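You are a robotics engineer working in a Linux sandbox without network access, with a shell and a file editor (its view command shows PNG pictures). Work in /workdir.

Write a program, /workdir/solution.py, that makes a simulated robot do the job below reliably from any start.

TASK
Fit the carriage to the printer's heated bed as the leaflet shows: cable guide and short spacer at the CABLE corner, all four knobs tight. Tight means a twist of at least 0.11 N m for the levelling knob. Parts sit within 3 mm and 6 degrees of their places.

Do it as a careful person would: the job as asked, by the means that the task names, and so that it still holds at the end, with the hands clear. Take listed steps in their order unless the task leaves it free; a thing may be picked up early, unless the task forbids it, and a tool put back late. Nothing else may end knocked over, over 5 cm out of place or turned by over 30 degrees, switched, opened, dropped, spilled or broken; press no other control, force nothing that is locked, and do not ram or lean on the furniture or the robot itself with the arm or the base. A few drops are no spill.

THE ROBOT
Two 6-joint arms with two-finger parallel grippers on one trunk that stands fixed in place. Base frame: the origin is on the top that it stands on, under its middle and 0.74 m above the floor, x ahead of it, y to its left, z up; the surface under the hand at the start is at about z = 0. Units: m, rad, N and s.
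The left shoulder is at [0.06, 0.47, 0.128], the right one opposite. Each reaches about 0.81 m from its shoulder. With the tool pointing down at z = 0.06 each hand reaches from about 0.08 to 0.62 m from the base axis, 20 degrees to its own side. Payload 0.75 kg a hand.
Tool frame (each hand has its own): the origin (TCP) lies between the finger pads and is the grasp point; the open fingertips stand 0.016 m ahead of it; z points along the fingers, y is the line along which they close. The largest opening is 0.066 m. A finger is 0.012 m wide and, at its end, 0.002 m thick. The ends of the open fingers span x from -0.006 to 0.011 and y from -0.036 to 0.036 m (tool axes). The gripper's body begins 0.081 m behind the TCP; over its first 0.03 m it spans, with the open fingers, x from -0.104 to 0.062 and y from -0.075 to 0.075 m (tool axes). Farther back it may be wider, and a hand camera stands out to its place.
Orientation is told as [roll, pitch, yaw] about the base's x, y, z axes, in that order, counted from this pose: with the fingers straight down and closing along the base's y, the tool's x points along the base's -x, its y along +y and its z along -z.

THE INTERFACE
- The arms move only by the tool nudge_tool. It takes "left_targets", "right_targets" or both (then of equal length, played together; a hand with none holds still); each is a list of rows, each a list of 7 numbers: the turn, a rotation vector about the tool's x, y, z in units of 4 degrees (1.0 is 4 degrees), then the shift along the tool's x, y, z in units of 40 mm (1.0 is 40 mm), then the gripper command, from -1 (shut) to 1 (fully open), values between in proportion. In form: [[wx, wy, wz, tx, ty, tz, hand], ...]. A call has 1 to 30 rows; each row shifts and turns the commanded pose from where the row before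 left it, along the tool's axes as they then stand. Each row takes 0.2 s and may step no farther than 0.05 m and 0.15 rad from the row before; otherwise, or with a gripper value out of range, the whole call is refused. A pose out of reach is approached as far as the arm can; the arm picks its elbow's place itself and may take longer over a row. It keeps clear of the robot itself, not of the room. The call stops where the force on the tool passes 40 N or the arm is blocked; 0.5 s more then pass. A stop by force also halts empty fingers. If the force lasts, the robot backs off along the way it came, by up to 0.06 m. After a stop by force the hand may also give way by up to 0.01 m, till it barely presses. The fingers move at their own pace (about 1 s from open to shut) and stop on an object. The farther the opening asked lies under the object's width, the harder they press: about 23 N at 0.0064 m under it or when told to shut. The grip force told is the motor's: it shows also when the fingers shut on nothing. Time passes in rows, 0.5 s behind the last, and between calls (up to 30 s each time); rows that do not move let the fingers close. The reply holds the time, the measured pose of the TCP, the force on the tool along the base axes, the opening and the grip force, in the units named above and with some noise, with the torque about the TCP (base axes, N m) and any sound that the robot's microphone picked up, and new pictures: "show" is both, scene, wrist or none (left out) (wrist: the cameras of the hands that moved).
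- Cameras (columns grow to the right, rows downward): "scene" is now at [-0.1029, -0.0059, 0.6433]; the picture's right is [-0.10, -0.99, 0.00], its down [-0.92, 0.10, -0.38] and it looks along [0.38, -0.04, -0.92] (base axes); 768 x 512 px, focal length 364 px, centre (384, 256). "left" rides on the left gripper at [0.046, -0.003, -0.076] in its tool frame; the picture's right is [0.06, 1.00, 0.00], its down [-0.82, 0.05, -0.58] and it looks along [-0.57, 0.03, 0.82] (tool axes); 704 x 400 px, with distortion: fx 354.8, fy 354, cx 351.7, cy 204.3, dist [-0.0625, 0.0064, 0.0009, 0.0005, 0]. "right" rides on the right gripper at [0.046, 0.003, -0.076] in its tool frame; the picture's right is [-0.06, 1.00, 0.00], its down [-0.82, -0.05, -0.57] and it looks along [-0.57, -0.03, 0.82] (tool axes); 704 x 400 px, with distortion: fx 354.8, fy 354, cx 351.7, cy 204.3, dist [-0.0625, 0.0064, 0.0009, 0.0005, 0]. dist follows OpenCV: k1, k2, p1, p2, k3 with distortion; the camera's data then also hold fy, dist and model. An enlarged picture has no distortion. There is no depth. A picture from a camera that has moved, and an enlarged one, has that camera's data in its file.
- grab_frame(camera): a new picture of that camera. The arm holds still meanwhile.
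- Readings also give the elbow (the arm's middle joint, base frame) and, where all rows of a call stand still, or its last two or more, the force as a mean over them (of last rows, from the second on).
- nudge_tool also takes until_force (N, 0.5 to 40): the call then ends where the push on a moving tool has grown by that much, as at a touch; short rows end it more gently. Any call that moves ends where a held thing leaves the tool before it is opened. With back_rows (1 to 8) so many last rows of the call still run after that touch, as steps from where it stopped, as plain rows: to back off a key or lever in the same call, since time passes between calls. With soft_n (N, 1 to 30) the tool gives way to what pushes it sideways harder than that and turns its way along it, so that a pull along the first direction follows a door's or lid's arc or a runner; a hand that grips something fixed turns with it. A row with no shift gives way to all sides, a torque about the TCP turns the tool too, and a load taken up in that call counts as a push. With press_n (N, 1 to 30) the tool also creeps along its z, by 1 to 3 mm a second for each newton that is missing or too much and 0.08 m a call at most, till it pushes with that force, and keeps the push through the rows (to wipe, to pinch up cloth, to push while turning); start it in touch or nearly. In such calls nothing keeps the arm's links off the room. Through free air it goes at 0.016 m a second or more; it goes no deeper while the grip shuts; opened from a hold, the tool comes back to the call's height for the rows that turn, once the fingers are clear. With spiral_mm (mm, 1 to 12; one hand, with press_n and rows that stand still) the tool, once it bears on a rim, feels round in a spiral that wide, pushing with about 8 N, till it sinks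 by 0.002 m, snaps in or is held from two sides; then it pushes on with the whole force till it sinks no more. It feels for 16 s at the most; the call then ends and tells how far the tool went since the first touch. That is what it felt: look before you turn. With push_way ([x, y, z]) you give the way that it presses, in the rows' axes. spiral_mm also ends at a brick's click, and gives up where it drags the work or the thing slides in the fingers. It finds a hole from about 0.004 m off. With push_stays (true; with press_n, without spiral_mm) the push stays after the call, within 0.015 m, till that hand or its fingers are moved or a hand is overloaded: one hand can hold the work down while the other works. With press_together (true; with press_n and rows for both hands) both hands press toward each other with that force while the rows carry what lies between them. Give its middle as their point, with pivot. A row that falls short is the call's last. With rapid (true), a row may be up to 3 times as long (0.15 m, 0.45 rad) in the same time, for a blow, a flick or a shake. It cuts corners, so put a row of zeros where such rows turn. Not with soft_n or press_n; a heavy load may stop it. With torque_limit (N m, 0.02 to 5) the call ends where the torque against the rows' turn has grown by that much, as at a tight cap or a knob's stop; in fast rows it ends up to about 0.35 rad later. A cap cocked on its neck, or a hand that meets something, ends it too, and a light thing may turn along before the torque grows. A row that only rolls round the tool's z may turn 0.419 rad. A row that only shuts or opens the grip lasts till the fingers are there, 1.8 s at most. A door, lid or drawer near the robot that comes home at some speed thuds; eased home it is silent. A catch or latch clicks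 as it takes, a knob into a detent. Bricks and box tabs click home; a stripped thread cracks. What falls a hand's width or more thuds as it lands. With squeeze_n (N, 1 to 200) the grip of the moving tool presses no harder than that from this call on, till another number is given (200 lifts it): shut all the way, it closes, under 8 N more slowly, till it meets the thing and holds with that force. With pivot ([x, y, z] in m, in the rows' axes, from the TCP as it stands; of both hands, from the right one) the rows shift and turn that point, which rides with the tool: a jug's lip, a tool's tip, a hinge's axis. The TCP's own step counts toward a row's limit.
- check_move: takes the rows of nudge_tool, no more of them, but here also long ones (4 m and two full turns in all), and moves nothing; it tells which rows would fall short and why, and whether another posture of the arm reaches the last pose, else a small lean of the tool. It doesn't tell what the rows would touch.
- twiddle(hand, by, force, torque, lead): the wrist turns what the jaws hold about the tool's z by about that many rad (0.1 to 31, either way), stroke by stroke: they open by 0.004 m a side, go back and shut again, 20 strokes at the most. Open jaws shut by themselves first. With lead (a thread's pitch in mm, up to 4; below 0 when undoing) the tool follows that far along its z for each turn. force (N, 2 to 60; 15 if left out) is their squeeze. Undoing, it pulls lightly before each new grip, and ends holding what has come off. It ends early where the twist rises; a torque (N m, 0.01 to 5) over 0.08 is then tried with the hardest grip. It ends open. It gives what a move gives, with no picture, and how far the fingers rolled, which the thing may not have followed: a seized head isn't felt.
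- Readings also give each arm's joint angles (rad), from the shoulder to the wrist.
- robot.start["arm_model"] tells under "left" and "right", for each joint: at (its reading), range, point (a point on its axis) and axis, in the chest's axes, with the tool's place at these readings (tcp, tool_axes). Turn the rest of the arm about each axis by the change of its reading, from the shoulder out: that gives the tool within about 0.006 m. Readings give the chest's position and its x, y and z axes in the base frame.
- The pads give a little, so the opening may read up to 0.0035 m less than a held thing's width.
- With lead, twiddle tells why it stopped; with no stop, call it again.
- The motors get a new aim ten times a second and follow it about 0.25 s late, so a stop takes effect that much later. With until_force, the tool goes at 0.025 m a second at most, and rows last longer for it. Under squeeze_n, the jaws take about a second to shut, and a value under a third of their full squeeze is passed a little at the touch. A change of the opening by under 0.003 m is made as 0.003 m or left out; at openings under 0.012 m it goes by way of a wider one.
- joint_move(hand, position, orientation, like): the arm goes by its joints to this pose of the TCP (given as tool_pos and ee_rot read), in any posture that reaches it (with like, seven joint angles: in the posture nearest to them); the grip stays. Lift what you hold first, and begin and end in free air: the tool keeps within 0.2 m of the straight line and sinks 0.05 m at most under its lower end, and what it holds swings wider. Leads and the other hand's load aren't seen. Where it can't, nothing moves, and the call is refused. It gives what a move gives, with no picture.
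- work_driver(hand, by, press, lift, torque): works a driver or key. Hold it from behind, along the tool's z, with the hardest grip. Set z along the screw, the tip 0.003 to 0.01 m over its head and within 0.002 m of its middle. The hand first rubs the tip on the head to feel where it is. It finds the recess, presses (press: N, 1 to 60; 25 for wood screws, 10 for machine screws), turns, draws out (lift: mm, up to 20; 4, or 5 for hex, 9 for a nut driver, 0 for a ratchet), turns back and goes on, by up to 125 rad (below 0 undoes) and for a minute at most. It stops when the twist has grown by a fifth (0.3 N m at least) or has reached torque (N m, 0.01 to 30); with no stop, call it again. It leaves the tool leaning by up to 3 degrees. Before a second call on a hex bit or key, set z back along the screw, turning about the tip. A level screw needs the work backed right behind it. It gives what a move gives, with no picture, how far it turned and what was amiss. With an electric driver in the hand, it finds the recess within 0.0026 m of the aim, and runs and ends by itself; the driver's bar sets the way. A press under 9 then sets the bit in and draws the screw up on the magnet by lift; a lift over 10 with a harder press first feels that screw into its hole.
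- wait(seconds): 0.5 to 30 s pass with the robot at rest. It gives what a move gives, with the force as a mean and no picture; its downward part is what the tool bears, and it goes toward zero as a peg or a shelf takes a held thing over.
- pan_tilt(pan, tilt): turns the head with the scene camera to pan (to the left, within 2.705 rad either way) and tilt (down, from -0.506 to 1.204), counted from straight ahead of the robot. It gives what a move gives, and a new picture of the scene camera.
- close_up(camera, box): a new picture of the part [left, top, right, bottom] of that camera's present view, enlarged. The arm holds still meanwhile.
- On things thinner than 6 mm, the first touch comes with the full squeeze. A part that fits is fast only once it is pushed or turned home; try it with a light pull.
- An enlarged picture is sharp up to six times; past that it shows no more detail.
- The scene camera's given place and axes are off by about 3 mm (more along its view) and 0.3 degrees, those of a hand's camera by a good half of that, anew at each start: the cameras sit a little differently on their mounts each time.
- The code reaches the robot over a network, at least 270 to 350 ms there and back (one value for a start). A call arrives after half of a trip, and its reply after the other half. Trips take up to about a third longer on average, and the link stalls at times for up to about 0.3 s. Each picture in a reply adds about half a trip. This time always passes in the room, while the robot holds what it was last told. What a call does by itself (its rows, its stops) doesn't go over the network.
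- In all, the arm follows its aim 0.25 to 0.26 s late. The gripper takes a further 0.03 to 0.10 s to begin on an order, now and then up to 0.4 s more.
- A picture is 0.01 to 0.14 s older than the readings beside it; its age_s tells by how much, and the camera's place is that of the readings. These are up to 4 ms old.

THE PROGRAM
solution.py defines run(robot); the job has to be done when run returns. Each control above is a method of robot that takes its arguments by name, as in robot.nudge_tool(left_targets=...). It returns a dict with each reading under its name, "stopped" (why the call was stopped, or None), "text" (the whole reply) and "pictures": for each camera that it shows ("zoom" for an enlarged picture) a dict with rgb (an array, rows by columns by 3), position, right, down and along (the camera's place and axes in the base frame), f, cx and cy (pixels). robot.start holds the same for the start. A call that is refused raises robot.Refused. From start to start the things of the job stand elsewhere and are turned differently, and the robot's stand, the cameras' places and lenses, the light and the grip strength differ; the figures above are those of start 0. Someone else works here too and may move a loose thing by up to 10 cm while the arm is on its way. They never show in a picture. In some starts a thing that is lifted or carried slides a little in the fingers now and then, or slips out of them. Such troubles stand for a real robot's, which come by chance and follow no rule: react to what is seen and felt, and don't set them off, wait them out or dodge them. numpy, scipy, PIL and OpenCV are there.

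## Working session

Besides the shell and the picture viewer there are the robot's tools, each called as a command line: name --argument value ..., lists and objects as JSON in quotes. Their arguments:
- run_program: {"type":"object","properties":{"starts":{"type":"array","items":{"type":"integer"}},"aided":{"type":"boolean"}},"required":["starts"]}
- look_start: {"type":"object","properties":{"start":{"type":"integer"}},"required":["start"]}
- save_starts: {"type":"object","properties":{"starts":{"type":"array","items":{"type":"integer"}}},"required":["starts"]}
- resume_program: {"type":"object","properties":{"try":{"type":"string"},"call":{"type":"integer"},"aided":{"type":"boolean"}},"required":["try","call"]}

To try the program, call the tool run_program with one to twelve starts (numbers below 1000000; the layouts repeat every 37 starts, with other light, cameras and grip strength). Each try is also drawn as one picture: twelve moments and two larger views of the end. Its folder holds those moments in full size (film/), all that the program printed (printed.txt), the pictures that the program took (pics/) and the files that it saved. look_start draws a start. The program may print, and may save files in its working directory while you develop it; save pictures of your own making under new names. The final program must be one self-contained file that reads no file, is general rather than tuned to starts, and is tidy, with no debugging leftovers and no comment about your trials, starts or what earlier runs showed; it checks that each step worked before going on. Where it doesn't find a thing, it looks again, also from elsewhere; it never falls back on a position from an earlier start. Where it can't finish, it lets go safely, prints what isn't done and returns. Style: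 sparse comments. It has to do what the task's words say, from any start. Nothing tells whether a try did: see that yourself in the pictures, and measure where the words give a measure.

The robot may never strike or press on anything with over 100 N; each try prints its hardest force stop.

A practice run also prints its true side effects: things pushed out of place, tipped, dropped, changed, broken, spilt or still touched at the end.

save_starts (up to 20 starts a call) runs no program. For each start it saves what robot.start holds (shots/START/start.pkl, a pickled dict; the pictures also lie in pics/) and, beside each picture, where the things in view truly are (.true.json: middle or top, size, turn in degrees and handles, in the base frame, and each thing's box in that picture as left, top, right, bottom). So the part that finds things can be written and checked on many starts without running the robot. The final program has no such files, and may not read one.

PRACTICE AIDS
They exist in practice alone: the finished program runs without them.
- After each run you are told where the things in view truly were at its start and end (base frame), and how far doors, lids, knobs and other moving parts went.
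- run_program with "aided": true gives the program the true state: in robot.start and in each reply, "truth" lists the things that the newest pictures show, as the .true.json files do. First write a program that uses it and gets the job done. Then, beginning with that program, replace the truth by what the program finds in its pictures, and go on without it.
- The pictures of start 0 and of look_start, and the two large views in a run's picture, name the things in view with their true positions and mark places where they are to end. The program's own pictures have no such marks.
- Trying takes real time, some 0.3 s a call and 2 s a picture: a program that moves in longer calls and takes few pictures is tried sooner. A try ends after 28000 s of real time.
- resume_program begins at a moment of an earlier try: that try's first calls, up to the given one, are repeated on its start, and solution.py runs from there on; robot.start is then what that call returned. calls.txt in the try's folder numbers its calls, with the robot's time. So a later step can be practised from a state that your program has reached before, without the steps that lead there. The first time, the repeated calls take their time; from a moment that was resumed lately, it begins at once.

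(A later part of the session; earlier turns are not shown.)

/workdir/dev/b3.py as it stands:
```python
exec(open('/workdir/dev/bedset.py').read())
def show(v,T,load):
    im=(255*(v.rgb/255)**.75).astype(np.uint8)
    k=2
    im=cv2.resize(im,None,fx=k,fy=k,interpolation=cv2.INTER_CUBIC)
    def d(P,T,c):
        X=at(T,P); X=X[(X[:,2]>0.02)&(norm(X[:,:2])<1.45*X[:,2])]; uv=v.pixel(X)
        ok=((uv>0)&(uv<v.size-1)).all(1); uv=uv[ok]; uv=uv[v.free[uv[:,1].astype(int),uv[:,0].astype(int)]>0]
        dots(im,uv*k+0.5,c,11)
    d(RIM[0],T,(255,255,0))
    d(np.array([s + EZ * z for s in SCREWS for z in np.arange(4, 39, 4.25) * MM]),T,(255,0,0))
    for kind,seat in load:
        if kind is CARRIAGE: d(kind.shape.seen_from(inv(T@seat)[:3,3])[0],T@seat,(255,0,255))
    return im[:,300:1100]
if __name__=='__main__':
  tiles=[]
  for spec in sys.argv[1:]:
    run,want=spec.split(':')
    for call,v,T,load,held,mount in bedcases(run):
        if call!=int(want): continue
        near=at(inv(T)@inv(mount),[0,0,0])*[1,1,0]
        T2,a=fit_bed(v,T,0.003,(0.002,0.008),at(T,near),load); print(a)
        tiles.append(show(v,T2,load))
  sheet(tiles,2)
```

```bash
cd /workdir && cat src/g_job.py
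```

```text
# ---------------------------------------------------------------- the job

STEPS = ([(GUIDE, SCREWS[0] + EZ * BED_TOP), (SHORT, SCREWS[0] + EZ * 0.008)]
         + [(LONG, screw + EZ * BED_TOP) for screw in SCREWS[1:]] + [(CARRIAGE, EZ * 0.022)]
         + [(KNOB, SCREWS[k] + EZ * 0.031) for k in (0, 2, 3, 1)])
KNOB_SEAT = 0.025
TILES = [(0.22, 0.28), (0.04, 0.27), (0.25, 0.0), (0.25, -0.27), (0.4, 0.35), (0.2, 0.5), (0.03, -0.1)]
LOOKOUTS = [(0.22, 0.25, 0), (0.22, 0.2, 1.6), (0.25, 0.05, 0), (0.3, 0.42, -1.2), (0.2, 0.2, 2.8)]  # x, y and yaw inward
RELAYS = [(0, 0), (0.04, 0), (-0.04, 0), (0, 0.04), (0, -0.04), (0.073, 0), (-0.073, 0), (0.01, 0.078), (0, -0.078)]
EASY_REACH = 0.56


def grips(kind, leans):
    """Ways to hold a part, as its pose in the tool's axes."""
    tip = np.array([0 if kind is KNOB else 0.003, 0, TIP])
    for yaw in (np.pi / 2, -np.pi / 2) if kind.period else np.arange(18) * np.pi / 9:
        for lean in leans:
            R = turn(EY * lean) @ DOWN @ turn(EZ * yaw)
            yield pose(tip - R @ kind.grip, R)


def standoff(kind, held):
    """The shift along the tool's z that brings the fingertips clear of the part."""
    near = at(held, kind.shape.hull)
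    return near[abs(near[:, 0]) < 0.023, 2].min() - TIP - 0.006


def lean_of(held):
    return angle(held[:3, 2], -EZ)


def seats(kind, place):
    """The poses in which a part may sit at a place."""
    step = kind.period or np.pi / 12
    return [pose(place, turn(EZ * yaw)) for yaw in np.arange(0, 2 * np.pi - 0.01, step)]


def clamped(kind, held):
    """The pose that a part takes when the fingers close on it."""
    R = held[:3, :3]
    across = R[:, 0] * np.sign(R[1, 0]) if kind.period else unit(EY - R[:, 2] * R[1, 2])
    R = swing(across, EY) @ R
    return pose(at(held, kind.grip) * [1, 0, 1] - R @ kind.grip, R)


def cheapest(options):
    return min(options, key=lambda option: option[0])


class Job:
    def __init__(self, robot):
        self.robot, self.room = robot, Room()
        self.arms = [Arm(robot, side, self.room) for side in ("left", "right")]
        self.scene = self.bed = None
        self.fitted = []  # kind and pose in the bed's axes
        self.loose = []  # kind and pose in the base frame
        self.ghosts = []  # the same for things that a closer look did not bear out
        self.slack = False  # whether the last knob is still to be tightened

    def on_bed(self, bed):
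        return [(kind, bed @ T) for kind, T in self.fitted]

    def take_turn(self, arm):
        for other in self.arms:
            if other is not arm:
                other.park()

    # ---- finding things

    def overview(self):
        for arm in self.arms:
            arm.park()
        self.scene = View(self.robot.pan_tilt(pan=0.0, tilt=1.15)["pictures"]["scene"])

    def zoom(self, place, span):
        point = at(inv(self.scene.pose), [*place[:2], 0])
        return View(close_up(self.robot, "scene", self.scene, point, span)["pictures"]["zoom"])

    def find_bed(self):
        _, rough = seek(table_map(self.scene, cool, BED_TOP), BED.corners, None, np.radians(np.arange(0, 90, 3)), 70)
        view = self.zoom(rough[:3, 3], 230)
        guesses = [rough @ pose(axes=turn(EZ * k * np.pi / 2)) for k in range(4)]
        if self.fitted:
            guesses = [max(guesses, key=lambda T: T[:3, 0] @ self.bed[:3, 0])]
        fits = [fit_bed(view, T, 0.012, (0.006, 0.02), T[:3, 3], self.fitted) for T in inv(view.pose) @ guesses]
        T, agreed = max(fits, key=lambda fit: fit[1].sum())
        note(f"bed {twist_of(view.pose @ T)} {agreed}", 1)  #D
        if agreed[:2].sum() < 1.2 or agreed.sum() < 2.4 and not self.fitted:
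            raise Trouble("the bed is not seen")
        self.bed = pose([*view.ground(view.pixel(at(T, EZ * BED_TOP)), BED_TOP)[:2], 0], turn(EZ * heading(view.pose @ T)))

    def views(self, kind):
        """Ever more pictures of the table, first from the head and then from the hands."""
        self.overview()
        for place in [seek_carriage(self.scene)[:2, 3]] if kind is CARRIAGE else TILES:
            yield self.zoom(place, 230 if kind is CARRIAGE else 330)
        for arm in self.arms:
            self.take_turn(arm)
            for x, y, yaw in LOOKOUTS:
                arm.travel(pose((x, y * arm.outward, 0.18), turn(-EZ * yaw * arm.outward) @ DOWN), 0.12)
                yield arm.look()

    def find_parts(self, view, kinds):
        for kind in kinds:
            found = []
            for guesses in sightings(view, kind):
                place = kind.middle(guesses[0])
                known = [kind.middle(T) for k, T in self.loose + self.ghosts + self.on_bed(self.bed) if k is kind]
                if all(norm((place - other)[:2]) > 0.02 for other in known) and self.room.leaflet_gap(place[None] * [1, 1, 0]) > 0:
                    T, merit = identify(view, kind, guesses, 0.008 if kind is CARRIAGE else 0.006)
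                    note(f"{kind.name} at {place} {merit:.2f}", 1)  #D
                    if merit > 0.6 and min(arm.distance(T) for arm in self.arms) < 0.66:
                        found.append((merit, T if kind is CARRIAGE else pose(place - kind.middle(T)) @ T))
            self.loose += [(kind, T) for _, T in sorted(found, key=lambda find: -find[0])]

    def find(self, kind):
        """Where a loose part of this kind lies."""
        views = self.views(kind)
        if all(k is not kind for k, _ in self.loose):
            self.loose = []
        while all(k is not kind for k, _ in self.loose):
            view = next(views, None)
            if view is None:
                self.ghosts = []
                raise Trouble(f"no {kind.name} is seen")
            self.find_parts(view, [CARRIAGE] if kind is CARRIAGE else [GUIDE, SHORT, LONG, KNOB])
        return self.loose.pop([k for k, _ in self.loose].index(kind))[1]

    # ---- looking closely

    def calibrate(self, arm):
        """Finds the bias of the arm's joints from views of the bed."""
        self.take_turn(arm)
        outward = unit((self.bed[:3, 3] - arm.shoulder) * [1, 1, 0])
        samples, looks = np.random.default_rng(0).normal(size=(300, 6)) * SLACK, []

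        def errors(x):
            bed = nudged(self.bed, [*x[6:8], 0, 0, 0, x[8]])
            misses = [twist_of(inv(bed @ tool) @ arm.chain(q + x[:6])[0]) / np.repeat([0.001, 0.004], 3) for q, tool in looks]
            return np.r_[np.ravel(misses), x[:6] / SLACK, x[6:] / [0.004, 0.004, 0.01]]

        for spin, height in [(0, 0.14), (1.4, 0.11), (-1.4, 0.11), (0.6, 0.16), (-0.6, 0.16), (0, 0.1)]:
            facing = turn(EZ * spin) @ outward
            place = self.bed[:3, 3] - 0.055 * facing + EZ * height
            place -= outward * max(0, arm.distance(pose(place)) - 0.52)
            arm.travel(pose(place, turn(EZ * np.arctan2(facing[1], facing[0])) @ DOWN), 0.11)
            view = arm.look()
            guesses = [inv(arm.tool(arm.q + off * (0.3 if looks else 1)) @ arm.mount) @ self.bed for off in samples]
            guesses.sort(key=lambda T: -rim_contrast(view, T))
            T, agreed = max((fit_bed(view, T, 0.015, (0.01, 0.06), at(inv(arm.mount), -0.03 * EZ)) for T in guesses[:4]),
                            key=lambda fit: fit[1].sum())
            note_view(view, "cal", bed=T)  #D
            if min(agreed[:3]) > 0.65:
                looks.append((arm.q, inv(arm.mount @ T)))
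                found = least_squares(errors, np.r_[arm.bias, 0, 0, 0])
                note(f"cal {arm.side} {np.array(agreed)} bias {np.degrees(found.x[:6])} bed {found.x[6:] * 1e3} cost {found.cost:.1f}", 1)  #D
                if found.cost > 80:
                    break
                arm.bias = found.x[:6]
            if len(looks) == 3:
                arm.calibrated = True
                return
        arm.bias = np.zeros(6)
        raise Trouble(f"the {arm.side} hand does not see the bed where the head saw it")

    def sight_bed(self, arm, afresh=False):
        """Brings the pose of the bed up to date, if the picture bears it out."""
        view = arm.look()
        if arm.kind:
            view.hide(inv(arm.mount) @ arm.held, arm.kind.shape)
        near = at(inv(self.bed), arm.tool()[:3, 3]) * [1, 1, 0]
        level = levelled(self.bed, near)
        guess = inv(view.pose) @ above(level, -level[2, 3]) if afresh else inv(view.pose) @ self.bed
        fits = [fit_bed(view, guess, reach, (reach * 0.7, 0.012), at(guess, near), self.fitted)
                for reach in ((0.003, 0.007, 0.014) if afresh else (0.002,))]
        T, agreed = max(fits, key=lambda fit: fit[1] @ [1, 1, 0.5, 0.5, 3])
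        seen = agreed[4] > 0.55 or (min(agreed[:2]) > 0.55 if afresh else min(max(agreed[:2]), agreed[2]) > 0.55)
        note(f"   sight bed {afresh:d} {seen:d} {agreed} moved {(at(inv(self.bed) @ view.pose @ T, near) - near) * 1e3} {np.degrees(turn_of((inv(self.bed) @ view.pose @ T)[:3, :3]))}", 1)  #D
        note_view(view, "bed", bed=T)  #D
        if seen:
            self.bed = view.pose @ T
        return seen

    def locate_bed(self, arm, hover):
        """Finds the bed afresh from near a pose of the held part, where the part does not hide what matters."""
        step = 0.065 if arm.kind is CARRIAGE else 0.02
        for ahead, rise in [(step, 0.03), (step, 0.06), (-0.09, 0.03), (0.04, 0.04), (0, 0.1)]:
            tool = self.bed @ hover @ inv(arm.held)
            tool = pose(EZ * rise - tool[:3, 0] * [1, 1, 0] * ahead) @ tool
            if arm.reaches(tool):
                arm.travel(tool)
                self.sight_held(arm)
                if self.sight_bed(arm, afresh=True):
                    return
        raise Trouble("the bed is not where it was")

    def sight_held(self, arm):
        """Brings the pose of the part in the fingers up to date."""
        arm.check_load()
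        kind = arm.kind
        view = arm.look(at(arm.held, kind.face.middle), 140 + 9000 * kind.shape.radius)
        T, agreed = fit_part(view, kind, inv(arm.mount) @ arm.held, 0.0015, (0.002, 0.015), tinted=False)
        if agreed < 0.6:
            others = [fit_part(view, kind, inv(arm.mount) @ pose((x, 0, z)) @ arm.held, 0.004, (0.005, 0.15), tinted)
                      for x in (-0.003, 0.003) for z in (0, 0.004) for tinted in (True, False)]
            T, agreed = max(others + [(T, agreed + 0.1)], key=lambda fit: fit[1])
        note(f"   sight held {agreed:.2f} moved {(arm.mount @ T - arm.held)[:3, 3] * 1e3} {np.degrees(turn_of((arm.mount @ T @ inv(arm.held))[:3, :3]))} width {arm.width}", 1)  #D
        note_view(view, "held", part=(kind, T))  #D
        if agreed < 0.4:
            raise Trouble(f"the {kind.name} has shifted in the fingers")
        arm.held = arm.mount @ T

    def spot(self, arm, kind, T, doubt):
        """The pose of a part that lies within doubt of T, as the hand sees it."""
        middle = kind.middle(T)
        view = arm.look(at(inv(arm.tool()), middle), 200 + 6000 * (kind.shape.radius + doubt))
        found, merit = fit_part(view, kind, inv(view.pose) @ T, 0.003, (0.004, 0.1), tinted=False)
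        found = view.pose @ found
        if doubt > 0.005 or merit < 0.6:
            places = [middle] + [place for place in blobs(view, kind) if norm(place - middle) < 0.03 and kind is not CARRIAGE]
            fits = []
            for ways in [T[:3, :3]], attitudes(kind) * (kind is not CARRIAGE):
                if not fits or fits[0][1] < 0.85:
                    guesses = [guess for place in places for guess in lying_at(kind, place, ways)]
                    fits.append(identify(view, kind, guesses, 0.012 if kind is CARRIAGE else 0.006))
            found, merit = max(fits, key=lambda fit: fit[1])
            if merit < 0.62:
                note_view(view, f"lost{merit:.2f}")  #D
                self.ghosts.append((kind, T))
                raise Trouble(f"the {kind.name} is not where it was seen")
        if not kind.period:
            found = pose(found[:3, 3], swing(T[:3, 2], found[:3, 2]) @ T[:3, :3])
        note(f"   spot {kind.name} {merit:.2f} {found[:3, 3] * 1e3} tilt {np.degrees(tilt(found)):.1f} moved {(kind.middle(found) - middle) * 1e3}", 1)  #D
        if tilt(found) < (0.2 if kind in (SHORT, LONG) else 0.05) and kind is not GUIDE:
            level = inv(view.pose) @ levelled(found, kind.face.middle)
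            found = view.pose @ fit_part(view, kind, level, 0.001, (0.004, 0.3 if kind.period else 0.003), tinted=False)[0]
            found = levelled(found, kind.face.middle)
        note_view(view, "spot", part=(kind, inv(view.pose) @ found))  #D
        return found

    def sight_fitted(self, arm):
        """How far the last part stands off its seat, and whether it is seen there at all."""
        self.sight_bed(arm, afresh=True)
        kind, seat = self.fitted[-1]
        view = arm.look(kind.middle(inv(arm.tool()) @ self.bed @ seat), 200 + 6000 * kind.shape.radius)
        T, agreed = fit_part(view, kind, inv(view.pose) @ self.bed @ seat, 0.003, (0.004, 0.03), tinted=False)
        off = twist_of(inv(self.bed @ seat) @ view.pose @ T)
        note(f"placed {kind.name} {agreed:.2f} off {off[:3] * 1e3} {np.degrees(off[3:])}", 1)  #D
        note_view(view, "placed", part=(kind, T))  #D
        return off, agreed > 0.52

    # ---- choosing how to hold things

    def strain(self, arm, tool, opening, others):
        """What speaks against a pose of the hand; infinite where it won't do."""
        q = arm.solve(tool)
        gap = -1 if q is None else min(arm.gap(q), at(tool, HAND)[:, 2].min() - 0.015)
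        if gap < 0.006:
            return np.inf
        points = at(tool, fingers(opening))
        things = [(kind.shape, T) for kind, T in others + self.on_bed(self.bed)] + [(FITTINGS, self.bed)]
        room = min(shape.distance(at(inv(T), points)).min() for shape, T in things)
        return (max(0, 0.03 - gap) * 100 + max(0, 0.008 - room) * 300 + max(0, 0.011 - points[:, 2].min()) * 100
                + max(0, abs(q[5]) - 2.5) * 3 + abs(q[5]) * 0.05 + max(0, 0.85 - q[2]) * 8)

    def best_seat(self, arm, kind, held, place):
        def cost(seat):
            diagonal = abs(unit(place * [1, 1, 0]) @ (seat @ inv(held))[:3, 0])
            return self.strain(arm, self.bed @ seat @ inv(held), kind.width + 0.008, []) + 1 - diagonal

        return cheapest((cost(seat), seat) for seat in seats(kind, place))

    def best_grip(self, arm, kind, T, place=None):
        """The best way to take a part, if place is given one in which it can also be fitted there."""
        def cost(held):
            strain = self.strain(arm, T @ inv(held), kind.width + 0.018, self.loose) + 6 * lean_of(held)
            return strain + self.best_seat(arm, kind, held, place)[0] if kind.period and place is not None else strain

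        leans = (0,) if kind is KNOB and place is not None else (0, 0.3, -0.3, 0.55, -0.55)
        return cheapest((cost(held), held, arm) for held in grips(kind, leans))

    def plan(self, arms, taker, kind, T, place):
        """The best way to take a part: its cost, the hold, the arm and whether it then goes straight to its place."""
        near = [arm for arm in arms if arm is taker or arm.distance(pose(at(self.bed, place))) < EASY_REACH]
        ways = [(np.inf, None, None, False)] + [(*self.best_grip(arm, kind, T, place), True) for arm in near]
        if cheapest(ways)[0] > 3 and kind is not CARRIAGE:
            ways += [(cost + 3, held, arm, False) for cost, held, arm in (self.best_grip(arm, kind, T) for arm in arms)]
        if cheapest(ways)[0] == np.inf:
            self.ghosts.append((kind, T))
            raise Trouble(f"the {kind.name} is out of reach")
        return cheapest(ways)

    # ---- moving things

    def inspect(self, arm, kind, T, held, doubt):
        """Takes a first look at a part from the hand that is to hold it."""
        self.take_turn(arm)
        arm.travel(T @ inv(held) @ pose((0.012, 0, standoff(kind, held) - 0.03)))
        arm.grip(FULL_OPENING)
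        return self.spot(arm, kind, T, doubt)

    def embrace(self, arm, kind, T, held):
        """Brings the open fingers round a part; returns its pose."""
        clear = standoff(kind, held)
        arm.travel(T @ inv(held) @ pose((0, 0, clear - 0.012)), 0.06)
        arm.grip(kind.width + 0.018)
        for _ in range(4):
            arm.settle(T @ inv(held) @ pose((0, 0, clear)), EZ * TIP, 0.0012)
            T = self.spot(arm, kind, T, 0.003)
            miss = at(inv(arm.tool()) @ T, kind.grip) - at(held, kind.grip)
            note(f"   pick miss {miss * 1e3}", 1)  #D
            if abs(miss[0]) < 0.0014 and abs(miss[1]) < 0.0025:
                break
        if arm.slide(arm.tool()[:3, 2] * miss[2], 0.004) > 0.0055:
            raise Trouble(f"the fingers don't get round the {kind.name}")
        return T

    def pick(self, arm, kind, T, held):
        T = self.embrace(arm, kind, T, held)
        arm.grip(0)
        arm.kind, arm.held, arm.source = kind, clamped(kind, inv(arm.tool()) @ T), T
        note(f"   gripped {arm.width} held {at(arm.held, kind.grip) * 1e3} tilt {np.degrees(tilt(arm.held @ pose(axes=DOWN))):.1f}", 1)  #D
        arm.check_load()
        arm.shift(EZ * 0.03)
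        self.sight_held(arm)

    def let_go(self, arm, play):
        arm.grip(arm.kind.width + play)
        arm.kind = arm.held = None
        arm.shift(EZ * (0.074 - arm.tool()[2, 3]), 0.004)
        arm.grip(FULL_OPENING)

    def set_down(self, arm, T):
        """Sets the held part down at T; returns where it stands."""
        arm.travel(above(T, 0.03) @ inv(arm.held))
        arm.check_load()
        arm.settle(above(T, 0.008) @ inv(arm.held), arm.held[:3, 3], 0.002)
        arm.slide(-EZ * ((arm.tool() @ arm.held)[2, 3] - T[2, 3] + 0.002), 0.002)
        T = arm.tool() @ arm.held
        self.let_go(arm, 0.016)
        return T

    def rest(self, arm, taker, place):
        """A free spot on the bed for the held part, from which the taker can bring it to its place."""
        kind, options = arm.kind, [(np.inf, None)]
        things = [(FITTINGS, np.eye(4))] + [(k.shape, T) for k, T in self.fitted + [(k, inv(self.bed) @ T) for k, T in self.loose]]
        for x, y in RELAYS * (kind is not CARRIAGE):
            cost, seat = self.best_seat(arm, kind, arm.held, np.array([x, y, BED_TOP - kind.shape.hull[:, 2].min()]))
            if cost < np.inf and all(shape.distance(at(inv(T) @ seat, kind.shape.hull)).min() > 0.003 for shape, T in things):
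                options.append((cost + self.best_grip(taker, kind, self.bed @ seat, place)[0], seat))
        note(f"  rest {cheapest(options)[0]:.2f}", 1)  #D
        return cheapest(options)[1]

    def relay(self, arm, taker, place):
        seat = self.rest(arm, taker, place)
        if seat is None:
            raise Trouble(f"there is no room to hand over the {arm.kind.name}")
        self.locate_bed(arm, above(seat, 0.04))
        return self.set_down(arm, self.bed @ seat)

    def line_up(self, arm, hover, tolerance):
        """Brings the held part to a pose in the bed's axes; returns what is left of the way."""
        twist = 0.02 / (1 + 30 * arm.kind.shape.radius) if arm.kind.period else 0.1
        self.locate_bed(arm, hover)
        arm.travel(above(self.bed @ hover, 0.006) @ inv(arm.held), 0)
        for attempt in range(4):
            arm.settle(self.bed @ hover @ inv(arm.held), arm.held[:3, 3], tolerance, twist)
            self.sight_held(arm)
            if arm.kind is not KNOB:
                self.sight_bed(arm)
            miss = twist_of(inv(hover) @ inv(self.bed) @ arm.tool() @ arm.held)
            note(f"   line up {attempt} miss {miss[:3] * 1e3} {np.degrees(miss[3:])}", 1)  #D
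            if norm(miss[:2]) < tolerance * 1.3 and abs(miss[5]) < twist * 1.3:
                break
        return miss

    def insert(self, arm, place):
        """Lowers the held part onto its screw, or the carriage onto all four, and lets go of it."""
        kind = arm.kind
        cost, seat = self.best_seat(arm, kind, arm.held, place)
        if cost == np.inf:
            raise Trouble(f"the {kind.name} can't be fitted as it is held")
        drop = SCREW_TIP + 0.005 - place[2]
        for aside in 0, 0, EX, -EX, EY, -EY:
            miss = self.line_up(arm, pose(EZ * drop + aside * 0.0012) @ seat, 0.0007)
            top = arm.tool()[2, 3]
            short = arm.slide(-self.bed[:3, 2] * (drop + miss[2]))
            note(f"  entry {kind.name} short {short * 1e3:.1f} at {twist_of(inv(seat) @ inv(self.bed) @ arm.tool() @ arm.held) * 1e3}", 1)  #D
            if short < 0.0035:
                break
            arm.shift(EZ * (top - arm.tool()[2, 3] + 0.008))
        else:
            raise Trouble(f"the {kind.name} does not go on")
        self.let_go(arm, 0.008)
        self.fitted.append((kind, seat))
        off, seen = self.sight_fitted(arm)
        if not seen or norm(off[:2]) > 0.004 or off[2] > 0.004:
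            self.fitted.pop()
            raise Trouble(f"the {kind.name} does not sit in its place")
        self.slack = kind is KNOB

    def fit(self, kind, place):
        T, doubt = self.find(kind), 0.02
        taker = min(self.arms, key=lambda arm: arm.distance(pose(at(self.bed, place))))
        for _ in range(3):
            _, held, arm, _ = self.plan(self.arms, taker, kind, T, place)
            T = self.inspect(arm, kind, T, held, doubt)
            cost, held, arm, direct = self.plan([arm], taker, kind, T, place)
            note(f" {kind.name} by {arm.side} cost {cost:.2f} lean {lean_of(held):.2f} direct {direct}", 1)  #D
            self.pick(arm, kind, T, held)
            if direct:
                return self.insert(arm, place)
            T, doubt = self.relay(arm, taker, place), 0.01
        raise Trouble(f"the {kind.name} can't be brought to its place")

    def tighten(self):
        return tighten_trial(self)  #D

    # ---- the whole

    def prepare(self):
        for arm in self.arms:
            arm.sync()
        self.overview()
        for arm in self.arms:
            arm.mount, agreed = fit_mount(View(self.robot.grab_frame(camera=arm.side)["pictures"][arm.side]), arm.mount)
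            note(f"mount {agreed:.2f} {arm.mount[:3, 3]}", 1)  #D

    def survey(self):
        """Empties the hands and looks afresh at where things are."""
        for arm in self.arms:
            if not arm.kind and not arm.opening:
                arm.grip(min(arm.width + 0.012, FULL_OPENING))
        self.overview()
        self.room.leaflet = seek_leaflet(self.scene)
        self.find_bed()
        self.loose = []
        self.find_parts(self.zoom(TILES[0], 330), [GUIDE, SHORT, LONG, KNOB])
        for arm in self.arms:
            if arm.kind:
                kind, seat = arm.kind, self.rest(arm, arm, None)
                self.loose.insert(0, (kind, self.set_down(arm, arm.source if seat is None else self.bed @ seat)))

    def advance(self):
        """Takes the next step."""
        for arm in self.arms[::-1]:
            if not arm.calibrated:
                return self.calibrate(arm)
        if self.slack:
            return self.tighten()
        self.fit(*STEPS[len(self.fitted)])

    def work(self):
        mishaps, unsure = 0, self.bed is None
        while mishaps < 6 and (self.slack or len(self.fitted) < len(STEPS)):
            try:
                if unsure:
                    self.survey()
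                self.advance()
                mishaps, unsure = 0, False
                save_state(self, f"{len(self.fitted)} {self.slack}")  #D
            except (Trouble, self.robot.Refused) as trouble:
                note(f"TROUBLE {trouble}")  #D
                mishaps, unsure = mishaps + 1, True
```

```bash
cd /workdir && cat src/z_dev.py dev/trial.py dev/build.py dev/ed.py dev/lib.py dev/bedset.py dev/lg.sh dev/tg.py
```

```text
import os, pickle, time, io, traceback, hashlib
np.set_printoptions(precision=2, suppress=True, linewidth=250)
START = int(os.path.basename(os.getcwd()).split("start")[1].split("_")[0]) if "start" in os.path.basename(os.getcwd()) else -1
DEV = dict(t=0, calls=0, last=None, shots=0)


def note(text, level=0):
    if level == 0:
        print(f"[{DEV['t']:.0f}] {text}")
    with open("log.txt", "a") as f:
        f.write(f"[{DEV['calls']} {DEV['t']:.0f}] {text}\n")


def note_reply(arm):
    r = arm.reply
    odd = [l for l in r['text'].splitlines() if not l.startswith(('time_s', 'left_', 'right_', 'chest', 'head pan', 'left joints allow', 'right joints allow', 'stops so far'))]
    if odd and hasattr(arm, "aim"):
        note("   TEXT " + " | ".join(odd)[:400], 1)
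    if hasattr(arm, "aim"):
        with open("moves.txt", "a") as f:
            f.write(f"{DEV['calls']} {r['time_s']} {arm.side} p {arm.tool()[:3, 3] * 1e3} q {arm.q} lead {(arm.aim - arm.q) * 1e3} F {r[arm.side + '_contact_force']} M {r[arm.side + '_moment']} w {arm.width} {r['stopped'] or ''}\n")


def note_view(view, tag, bed=None, part=None):
    im = (255 * (view.rgb / 255) ** .75).astype(np.uint8)
    im[view.free == 0] = im[view.free == 0] * 0.85 + np.array([0, 30, 0])

    def dots(P, T, c):
        X = at(T, P)
        for u in view.pixel(X[(X[:, 2] > 0.02) & (norm(X[:, :2]) < 1.45 * X[:, 2])]):
            cv2.circle(im, tuple(np.round(np.clip(u, -1e4, 1e4) * 8).astype(int)), 9, c, -1, cv2.LINE_AA, 3)
    if bed is not None:
        dots(RIM[0], bed, (255, 255, 0)); dots(RING[0], bed, (255, 0, 255))
        dots(np.array([s + EZ * z for s in SCREWS for z in np.arange(4, 39, 4.25) * MM]), bed, (255, 0, 0))
    if part is not None:
        p, t, o, ol = part[0].face.seen_from(inv(part[1])[:3, 3])
        dots(p[ol], part[1], (255, 255, 0)); dots(p[~ol], part[1], (255, 0, 255))
    os.makedirs("ov", exist_ok=True)
    cv2.imwrite(f"ov/{DEV['calls']:04d}_{tag}.jpg", im[..., ::-1], [cv2.IMWRITE_JPEG_QUALITY, 88])
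    with open("fits.pkl", "ab") as f:
        pickle.dump((DEV['calls'], tag, view.pose, np.packbits(view.free), bed, part and (part[0].name, part[1])), f)


class Spy:
    def __init__(self, robot):
        self.real, self.start, self.Refused = robot, robot.start, robot.Refused

    def __getattr__(self, name):
        def call(**kw):
            r = getattr(self.real, name)(**kw)
            DEV['calls'] += 1
            if 'time_s' in r:
                DEV['t'] = r['time_s']
            DEV['last'] = r
            return r
        return call


def key_of(r):
    return hashlib.md5(repr((START, round(r['time_s']), np.round(r['left_joint angles'], 1).tolist(), np.round(r['right_joint angles'], 1).tolist())).encode()).hexdigest()[:10]


def save_state(job, tag):
    job.robot.wait(seconds=0.5)
    names = {id(v): k for k, v in globals().items() if isinstance(v, (Kind, Shape, type)) and getattr(v, '__module__', None) == __name__}

    class P(pickle.Pickler):
        def persistent_id(self, o):
            return 'robot' if o is job.robot else names.get(id(o))
    for v in [job.scene] + [a.lens for a in job.arms]:
        v.layers = {}
    os.makedirs('/workdir/ckpt', exist_ok=True)
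    with open(f"/workdir/ckpt/{START}_{DEV['t']:.1f}.pkl", 'wb') as f:
        P(f).dump((job, DEV['calls']))
    note(f"ckpt {tag} call {DEV['calls']}", 1)


def load_state(robot):
    import glob
    t = robot.start['time_s']
    f = min(glob.glob(f"/workdir/ckpt/{START}_*.pkl"), key=lambda f: abs(float(f.split('_')[-1][:-4]) - t))

    class U(pickle.Unpickler):
        def persistent_load(self, k):
            return robot if k == 'robot' else globals()[k]
    job, DEV['calls'] = U(open(f, 'rb')).load()
    DEV['t'] = t
    note(f"resumed {f} at {t}")
    return job


exec(open('/workdir/dev/trial.py').read())
def tighten_trial(job):
    try:
        tighten_exp(job)
    finally:
        for arm in job.arms:
            if 'sync' in arm.__dict__:
                del arm.sync
                arm.grip(0.05, squeeze_n=200)
                arm.shift(EZ * 0.03, 0.004)
                arm.sync()


def tighten_exp(job):
    kind, seat = job.fitted[-1]
    T = job.bed @ seat
    arm = min(job.arms, key=lambda arm: arm.distance(T))
    variant = (START + len(job.fitted)) % 4
    held = next(grips(KNOB, [0]))
    q = arm.solve(T @ inv(held))
    first, last = arm.stroke(q)
    cw = np.sign(last - first)
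    T = T @ pose(axes=turn(EZ * (heading(arm.tool(np.r_[q[:5], first]) @ held) - heading(T))))
    note(f"tighten {arm.side} variant {variant} stroke {first:.1f} {last:.1f}", 1)
    T = job.embrace(arm, KNOB, job.inspect(arm, KNOB, T, held, 0.008), held)
    real_sync, arm.sync = arm.sync, lambda: setattr(arm, 'aim', arm.q.copy())

    def show(tag):
        r = arm.reply
        tau = np.dot(r[arm.side + '_moment'], arm.chain(arm.q)[0][:3, 2])
        note(f"    {tag} tips {at(inv(job.bed) @ arm.tool(), EZ * TIP) * 1e3 - seat[:3, 3] * [1e3, 1e3, 0]} q6 {arm.q[5] * cw:.3f} lead {(arm.aim - arm.q)[5] * cw * 1e3:.0f} tau {tau:.3f} F {r[arm.side + '_contact_force']} w {arm.width} g {r[arm.side + '_grip_force']}", 1)
        return (arm.aim - arm.q)[5] * cw

    def see(tag):
        T2 = job.spot(arm, KNOB, T, 0.003)
        b = (inv(job.bed) @ T2)[:3, 3]
        truth = DEV['last'].get('truth') or []
        bedtruth = [(t['centre'][:2], t.get('yaw')) for t in (truth['things'] if isinstance(truth, dict) else truth) if 'heated' in t['name']]
        truth = [{k: v for k, v in t.items() if k not in ('name', 'size', 'box', 'foot_top_z')} for t in (truth['things'] if isinstance(truth, dict) else truth) if 'knob' in t['name'] and norm(np.array(t['centre'][:2]) - T2[:2, 3]) < 0.02]
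        note(f"    {tag} knob z {b[2] * 1e3:.2f} in tool {(at(inv(arm.tool()) @ T2, KNOB.grip) - at(held, KNOB.grip)) * 1e3} truth {[(t['centre'], t.get('yaw'), t.get('tilt')) for t in truth]} bed {bedtruth}", 1)
        return T2, b[2]

    def roll(to, step=None, **kw):
        n = int(abs(to - arm.aim[5]) / step) + 1 if step else 1
        return arm.play([np.r_[arm.aim[:5], a] for a in np.linspace(arm.aim[5], to, n + 1)[1:]], **kw)

    def creep(step, limit, count):
        for k in range(count):
            if (last - arm.aim[5]) * cw < step:
                arm.grip(0.05); roll(first); arm.grip(0)
            roll(arm.aim[5] + cw * step)
            if show('creep') > limit:
                return True

    squeeze = [200, 5, 10, 200][variant]
    done, extra = False, 0
    for k in range(26):
        T, z = see(f'stroke {k}')
        job.fitted[-1] = kind, above(seat, z - seat[2, 3])
        miss = at(inv(arm.tool()) @ T, KNOB.grip) - at(held, KNOB.grip)
        if miss[2] > 0.003 or miss[2] < -0.001:
            arm.slide(arm.tool()[:3, 2] * (miss[2] - 0.001), 0.002)
        arm.grip(0, squeeze_n=squeeze)
        if squeeze < 20:
            arm.play([arm.aim] * 4)
        show('shut')
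        if variant == 0:
            if not roll(last, torque_limit=0.1):
                show('stop'); roll(arm.aim[5] - cw * 0.8); show('backed')
                done = creep(0.06, 0.04, 40)
        elif variant == 1:
            roll(last)
            extra += z < 0.0258
            done = extra > 3
        elif variant == 2:
            done = not roll(last, 0.15 if z < 0.027 else None, torque_limit=0.15)
        elif z > 0.0268:
            roll(last)
        else:
            done = creep(0.25, 0.03, int(abs(last - first) / 0.25) - 1)
        show('end')
        arm.grip(0.05, squeeze_n=200)
        if done:
            break
        roll(first)
    see('done')
    arm.grip(0); creep(0.02, 0.03, 12); arm.grip(0.05)
    see('probed')
    job.slack = False


def run(robot):
    robot = Spy(robot)
    t0 = time.time()
    try:
        if robot.start['time_s'] > 0:
            job = load_state(robot)
        else:
            job = Job(robot)
            job.prepare()
        job.work()
        for arm in job.arms:
            arm.park()
        note(f"fitted {len(job.fitted)} slack {job.slack}")
    except Exception:
        note(traceback.format_exc(), 1); note(' | '.join(traceback.format_exc().splitlines()[-4:])[-200:])
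    note(f"real {time.time() - t0:.0f}")
import glob,sys,re
final='final' in sys.argv
fs=sorted(glob.glob('/workdir/src/[a-y]_*.py'))+([] if final else ['/workdir/src/z_dev.py'])
s='\n'.join(open(f).read() for f in fs)
if final:
    s=''.join(l for l in s.splitlines(True) if not l.rstrip().endswith('#D'))
else:
    s=s.replace("exec(open('/workdir/dev/trial.py').read())",open('/workdir/dev/trial.py').read())
s=re.sub(r'\n{4,}','\n\n\n',s)
compile(s,'solution.py','exec')
open('/workdir/solution.py','w').write(s); print(len(s.splitlines()),'lines')
def sub(p,old,new,n=1):
    s=open(p).read(); assert s.count(old)>=1,(p,old[:60]); open(p,'w').write(s.replace(old,new) if n==0 else s.replace(old,new,n))
def between(p,a,b,new):
    s=open(p).read(); i=s.index(a); j=s.index(b,i) if b else len(s); open(p,'w').write(s[:i]+new+s[j:])
A,B,C,D,Ef,F,G=('/workdir/src/'+n for n in('a_geom.py','b_shapes.py','c_view.py','d_models.py','e_arm.py','f_find.py','g_job.py'))
TR='/workdir/dev/trial.py'
import os
os.environ['OPENBLAS_NUM_THREADS']='1'
import sys,pickle,glob,json,time
exec(''.join(open(f).read() for f in sorted(glob.glob('/workdir/src/[a-y]_*.py'))))
from PIL import Image
np.set_printoptions(precision=3,suppress=True,linewidth=200)
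def toolof(r,s): return pose(r[s+'_tool_pos'],Rotation.from_euler('xyz',r[s+'_ee_rot']).as_matrix()@DOWN)
def loadpic(f):
    p=json.load(open(f[:-4]+'.json')); p['rgb']=np.array(Image.open(f).convert('RGB')); return p
def dots(im,uv,c,r=9):
    for u in uv: cv2.circle(im,tuple(np.round(np.clip(u,-1e4,1e4)*8).astype(int)),r,c,-1,cv2.LINE_AA,3)
def overlay(view,T,shape,size=420):
    p,t,o,ol=shape.seen_from(inv(T)[:3,3]); uv=view.pixel(at(T,p))
    c=(uv.min(0)+uv.max(0))/2; h=np.ptp(uv,axis=0).max()*1.2; k=size/h
    M=np.array([[k,0,size/2-c[0]*k],[0,k,size/2-c[1]*k]])
    im=cv2.warpAffine((255*(view.rgb/255)**.75).astype(np.uint8),M,(size,size),flags=cv2.INTER_CUBIC)
    uv=uv@M[:,:2].T+M[:,2]; dots(im,uv[ol],(255,255,0)); dots(im,uv[~ol],(255,0,255))
    return im
def sheet(tiles,cols,f='/tmp/m1.png'):
    h=max(t.shape[0] for t in tiles); w=max(t.shape[1] for t in tiles)
    W=np.zeros((h*((len(tiles)+cols-1)//cols),w*cols,3),np.uint8)
    for k,t in enumerate(tiles): W[k//cols*h:k//cols*h+t.shape[0],k%cols*w:k%cols*w+t.shape[1]]=t
    Image.fromarray(W).save(f)

def note(*a,**k): pass
def note_reply(*a,**k): pass
def note_view(*a,**k): pass

def loadrun(d):
    """call number -> picture file; list of fits"""
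    d='/workdir/runs/'+d
    calls=[l.split() for l in open(d+'/calls.txt')]
    nums=[int(c[0]) for c in calls if c[-1] in('close_up','grab_frame','pan_tilt')]
    fs=sorted((f for f in glob.glob(d+'/pics/*.png') if not os.path.basename(f).startswith('000_')),key=lambda f:int(os.path.basename(f).split('_')[0]))
    pics=dict(zip(nums[::-1],fs[::-1])); fits=[]
    with open(d+'/fits.pkl','rb') as f:
        while True:
            try: fits.append(pickle.load(f))
            except EOFError: break
    return pics,fits
def viewof(pics,fit):
    v=View(loadpic(pics[fit[0]])); v.pose=fit[2]; v.free=np.unpackbits(fit[3])[:v.free.size].reshape(v.free.shape).copy(); return v
KINDS={k.name:k for k in(GUIDE,SHORT,LONG,CARRIAGE,KNOB)}
exec(open('/workdir/dev/lib.py').read())
import re
def bedcases(run):
    pics,fits=loadrun(run)
    L=[];mounts=[]
    for l in open('/workdir/runs/'+run+'/log.txt'):
        m=re.match(r'\[(\d+) (\d+)\] ckpt (\d+)',l)
        if m: L.append((int(m[1]),int(m[3])))
        m=re.search(r'mount \S+ \[(.*)\]',l)
        if m: mounts.append(m[1])
    W={}
    for l in open('/workdir/runs/'+run+'/moves.txt'):
        w=l.split(); W[int(w[0])]=(w[2],float(l.split(' w ')[1].split()[0]))
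    st=json.load(open(glob.glob('/workdir/runs/'+run+'/pics/000_left.json')[0]))
    seen=set()
    for i,f in enumerate(fits):
        if f[1]!='bed' or f[0] in seen: continue
        if i+1<len(fits) and fits[i+1][0]==f[0]: continue
        n=max([0]+[c for k,c in L if k<f[0]])
        placed=i+1<len(fits) and fits[i+1][1]=='placed'
        load=[(k,pose(p)) for k,p in STEPS[:n+placed]]
        v=viewof(pics,f); T=f[4]
        side,width=W[max(k for k in W if k<f[0])]
        s=1 if side=='left' else -1
        mount=pose([0.046,-0.003*s,-0.076],turn(turn_of(np.array([[0.06*s,1,0],[-0.82,0.05*s,-0.575],[-0.57,0.03*s,0.82]]).T)))
        v.free[2:-2,2:-2]=1
        hide_fingers(v,mount,width)
        held=None
        for g in fits[max(0,i-2):i]:
            if g[1]=='held' and g[0]==f[0]-1: held=g[5]
        if held: v.free[v.cover(held[1],KINDS[held[0]].shape,7)]=0
        yield f[0],v,T,load,held and held[0],mount
#!/bin/bash
# lg.sh run from_time to_time [pattern to drop]
awk -v a=$2 -v b=$3 '{t=$2; gsub(/\]/,"",t); if (t+0>=a && t+0<=b) print}' /workdir/runs/$1/log.txt | grep -v "TEXT\|detour\|${4:-settle\|ckpt}" | tr -s ' ' | cut -c1-${5:-170}
import sys,re
run,a,b=sys.argv[1],int(sys.argv[2]),int(sys.argv[3])
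for l in open(f'/workdir/runs/{run}/log.txt'):
    m=re.match(r'\[(\d+) (\d+)\] (.*)',l)
    if not m or not a<=int(m[2])<=b: continue
    t=re.sub(r'\s+',' ',m[3]).strip()
    if any(k in t for k in('tighten',' tips ',' knob z ','STOPPED','TROUBLE','TEXT','entry','placed')):
        t=re.sub(r'\b0\.(\d)',r'.\1',t).replace(' tips ',' ').replace('in tool ','').replace('knob ','').replace(', ',',')
        print(m[2],t[:int(sys.argv[4]) if len(sys.argv)>4 else 140])
```

View /workdir/start0/pics/000_scene.png

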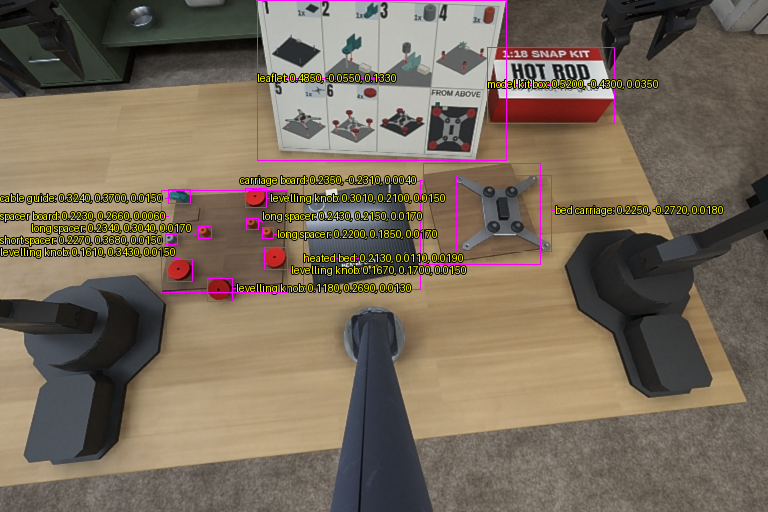

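```bash
cd /workdir && cat dev/d2.py dev/d3.py dev/d4.py dev/b5.py; ls runs
```

```text
from lib import *
def refine(make,p,data,free,rounds=4,step0=0.3):
    p=np.array(p,float); Ts=[d[1] for d in data]
    def cost(p,reach=0.0005):
        c=0; out=[]; Ks={}
        for (v,_,key,doubt),T in zip(data,Ts):
            K=Ks[key]=Ks.get(key) or make(p,key)
            T,s=fit_part(v,K,T,reach,doubt,tinted=False); out.append(T); sc=v.f[0]/T[2,3]*MM
            *e,ol=K.face.seen_from(inv(T)[:3,3]); rows=find_edges(v,T,e,colour,max(4,0.6*sc),2.5,0.04)
            m=misses(v,T,rows)/sc; c+=np.where(rows[:,7]>0,np.minimum(abs(m),0.4),0.4).mean()
        return c/len(data),out
    for r in range(rounds):
        c,Ts=cost(p,0.001); h=step0*0.6**r
        c=cost(p)[0]
        for i in free:
            for sg in(1,-1):
                moved=False
                while True:
                    q=p.copy(); q[i]+=sg*h; d=cost(q)[0]
                    if d<c: p,c,moved=q,d,True
                    else: break
                if moved: break
        print(r,round(c,4),p,flush=True)
    return p,cost(p,0.001)[1]
if __name__=='__main__':
    pics,fits=loadrun('008_start0')
    def make(p,name):
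        r,c,cz,b1,b2,bd,dh=p; h=(14 if 'short' in name else 18)+dh
        return Kind(name,Shape([disc(r-c,0,cz,top=r),disc(r,cz,h-cz),disc(r,h-cz,h,top=r-c)],[(0,0,h,b1),(0,0,h-bd,b2)]),KINDS[name].tint,16,(0,0,4))
    F=[f for f in fits if f[5] and 'spacer' in f[5][0]]
    data=[]
    for f in F:
        T=f[5][1]
        if f[1]!='held': T=pose(T[:3,3]*0.022)@T
        data.append((viewof(pics,f),T,f[5][0],(0.004,0.01)))
    p,Ts=refine(make,[8,0.7,0.7,3.3,2.4,1.0,0],data,range(1,7))
    for f,d,T in zip(F,data,Ts):
        K=make(p,d[2]); T,a=fit_part(d[0],K,f[5][1],0.002,(0.004,0.01),tinted=False)
        print(f[0],f[1],d[2],round(a,2),(f[2]@T)[:3,3]*1e3,((f[2]@T)[:3,3]-(f[2]@f[5][1])[:3,3])*1e3)
from d2 import *
def make(p,key):
    t,px,py,bx,by,bz,by0,wx,wy,wr,wz,wr2,wt,hr,hz,ax,ay,a1,a2,er,rh=p
    solids=[box(-px,px,-py,py,0,t),box(-bx,bx,-by,by,2,bz)]; rims=[box(-bx-.3,bx+.3,-by0,by0,t,t)[0]]
    for i,j in CORNERS:
        arm=np.array([[ax,py],[px,ay],[75+a1*.62,75-a1*.78],[75-a2*.62,75+a2*.78]])*[i,j]
        wheel=dict(x=wx*i,y=wy*j,sides=24)
        solids+=[slab(arm[::i*j],0,t),disc(er,0,t,75*i,75*j,sides=24),disc(wr,7.2,wz,**wheel),disc(wr,wz,wt,top=wr2,**wheel)]
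        rims+=[circle(rh,t-.8,75*i,75*j),circle(hr,hz,wx*i,wy*j)]
    return Kind('c',Shape(solids,rims,3),cool,18,(0,0,7))
if __name__=='__main__':
    pics,fits=loadrun('008_start0')
    F=[f for f in fits if f[5] and f[5][0]=='carriage' and f[0] in(191,196,200,210,228)]
    data=[(viewof(pics,f),f[5][1],'c',(0.004,0.01)) for f in F]
    for s in (0,7,11):
        L=pickle.load(open(f'/workdir/runs/006_start{s}/log.pkl','rb'))
        o=[o for t in L if t[0]=='scene' for o in t[4]['truth'] if o['name']=='bed carriage'][0]
        v=View([t for t in L if t[0]=='zcarr'][0][4]['pictures']['zoom'])
        data.append((v,fit_part(v,CARRIAGE,inv(v.pose)@pose([*o['centre'][:2],0.008],turn(EZ*np.radians(o['yaw']))),0.01,(0.01,0.02))[0],'c',(0.004,0.005)))
    p,Ts=refine(make,[4,36,52,9,21.8,19.7,22,23,40,12.4,12.5,9.2,16,3.7,17.7,22,35,7.3,7.3,8.8,2.5],data,range(21),4,0.4)
    K=make(p,0); tiles=[]
    for d,T in zip(data,Ts):
        T,a=fit_part(d[0],K,T,0.002,(0.004,0.01),tinted=False); print(round(a,2),(d[0].pose@T)[:3,3]*1e3,((d[0].pose@T)[:3,3]-(d[0].pose@d[1])[:3,3])*1e3,np.degrees(tilt(d[0].pose@T)).round(2))
        tiles.append(overlay(d[0],T,K.shape,640))
    sheet([tiles[k] for k in(0,3,6)],3,'/tmp/m3.png')
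from d3 import *
pics,fits=loadrun('008_start0')
F=[f for f in fits if f[5] and f[5][0]=='carriage' and f[0] in(191,196,210,228)]
p=[3.78,36,51.7,9,21.8,19,22.4,23,40,12.3,10.2,9.2,16.1,4.1,14.1,21.5,35,7.25,7.45,8.75,2.5]
K=make(p,0); V=[]
for f in F:
    v=viewof(pics,f); T,a=fit_part(v,K,f[5][1],0.002,(0.004,0.01),tinted=False); V.append((v,T))
rs=np.arange(2.5,14,0.1); zs=np.arange(2,22,0.2); a=np.linspace(0,2*np.pi,72,endpoint=False); ring=np.c_[np.cos(a),np.sin(a),0*a]
M=np.zeros((2,len(zs),len(rs))); N=M*0+1e-6
for v,T in V:
    L=v.layer(light); G=np.hypot(cv2.Sobel(L,cv2.CV_32F,1,0),cv2.Sobel(L,cv2.CV_32F,0,1)); G=np.minimum(G,0.5)
    eye=inv(T)[:3,3]
    for i,j in CORNERS:
        near=int(j*eye[1]>0)
        for iz,z in enumerate(zs):
            P=(rs[:,None,None]*ring+[23*i,40*j,z])*MM; uv=v.pixel(at(T,P)); w=sample(v.free,uv)*(uv[...,1]>2)
            M[near,iz]+=(sample(G,uv)*w).sum(1); N[near,iz]+=w.sum(1)
from scipy.ndimage import maximum_filter
A=M/N; S=A.mean(0)
for name,X in(('far',A[0]),('near',A[1]),('both',S)):
    pk=np.argwhere((X==maximum_filter(X,7))&(X>0.1)); print(name,[(round(rs[b],1).item(),round(zs[a],1).item(),round(X[a,b],2).item()) for a,b in sorted(pk,key=lambda k:-X[k[0],k[1]])[:9]])
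im=np.hstack([A[0],A[1]])[::-1]; Image.fromarray(cv2.resize((im/im.max()*255).astype(np.uint8),None,fx=4,fy=5)).save('/tmp/m2.png')
exec(open('/workdir/dev/b3.py').read().split("if __name__")[0])
tiles=[]
for spec in sys.argv[1:]:
    run,want=spec.split(':')
    for call,v,T,load,held,mount in bedcases(run):
        if call!=int(want): continue
        near=at(inv(T)@inv(mount),[0,0,0])*[1,1,0]
        for k in range(2): T,a=fit_bed(v,T,0.012,(0.008,0.015),at(T,near),load)
        print(a)
        tiles.append(show(v,T,load))
sheet(tiles,2)
002_start0
003_start0
004_start0
004_start12
005_start0
005_start12
005_start17
005_start19
005_start3
005_start8
006_start0
006_start1
006_start11
006_start2
006_start7
006_start8
007_start0
007_start1
007_start2
008_start0
009_start1
010_start1
011_start1
012_start0
012_start2
012_start3
012_start4
012_start5
012_start6
012_start7
012_start8
013_start6
014_start6
015_start1
015_start10
015_start4
015_start5
015_start7
015_start9
```

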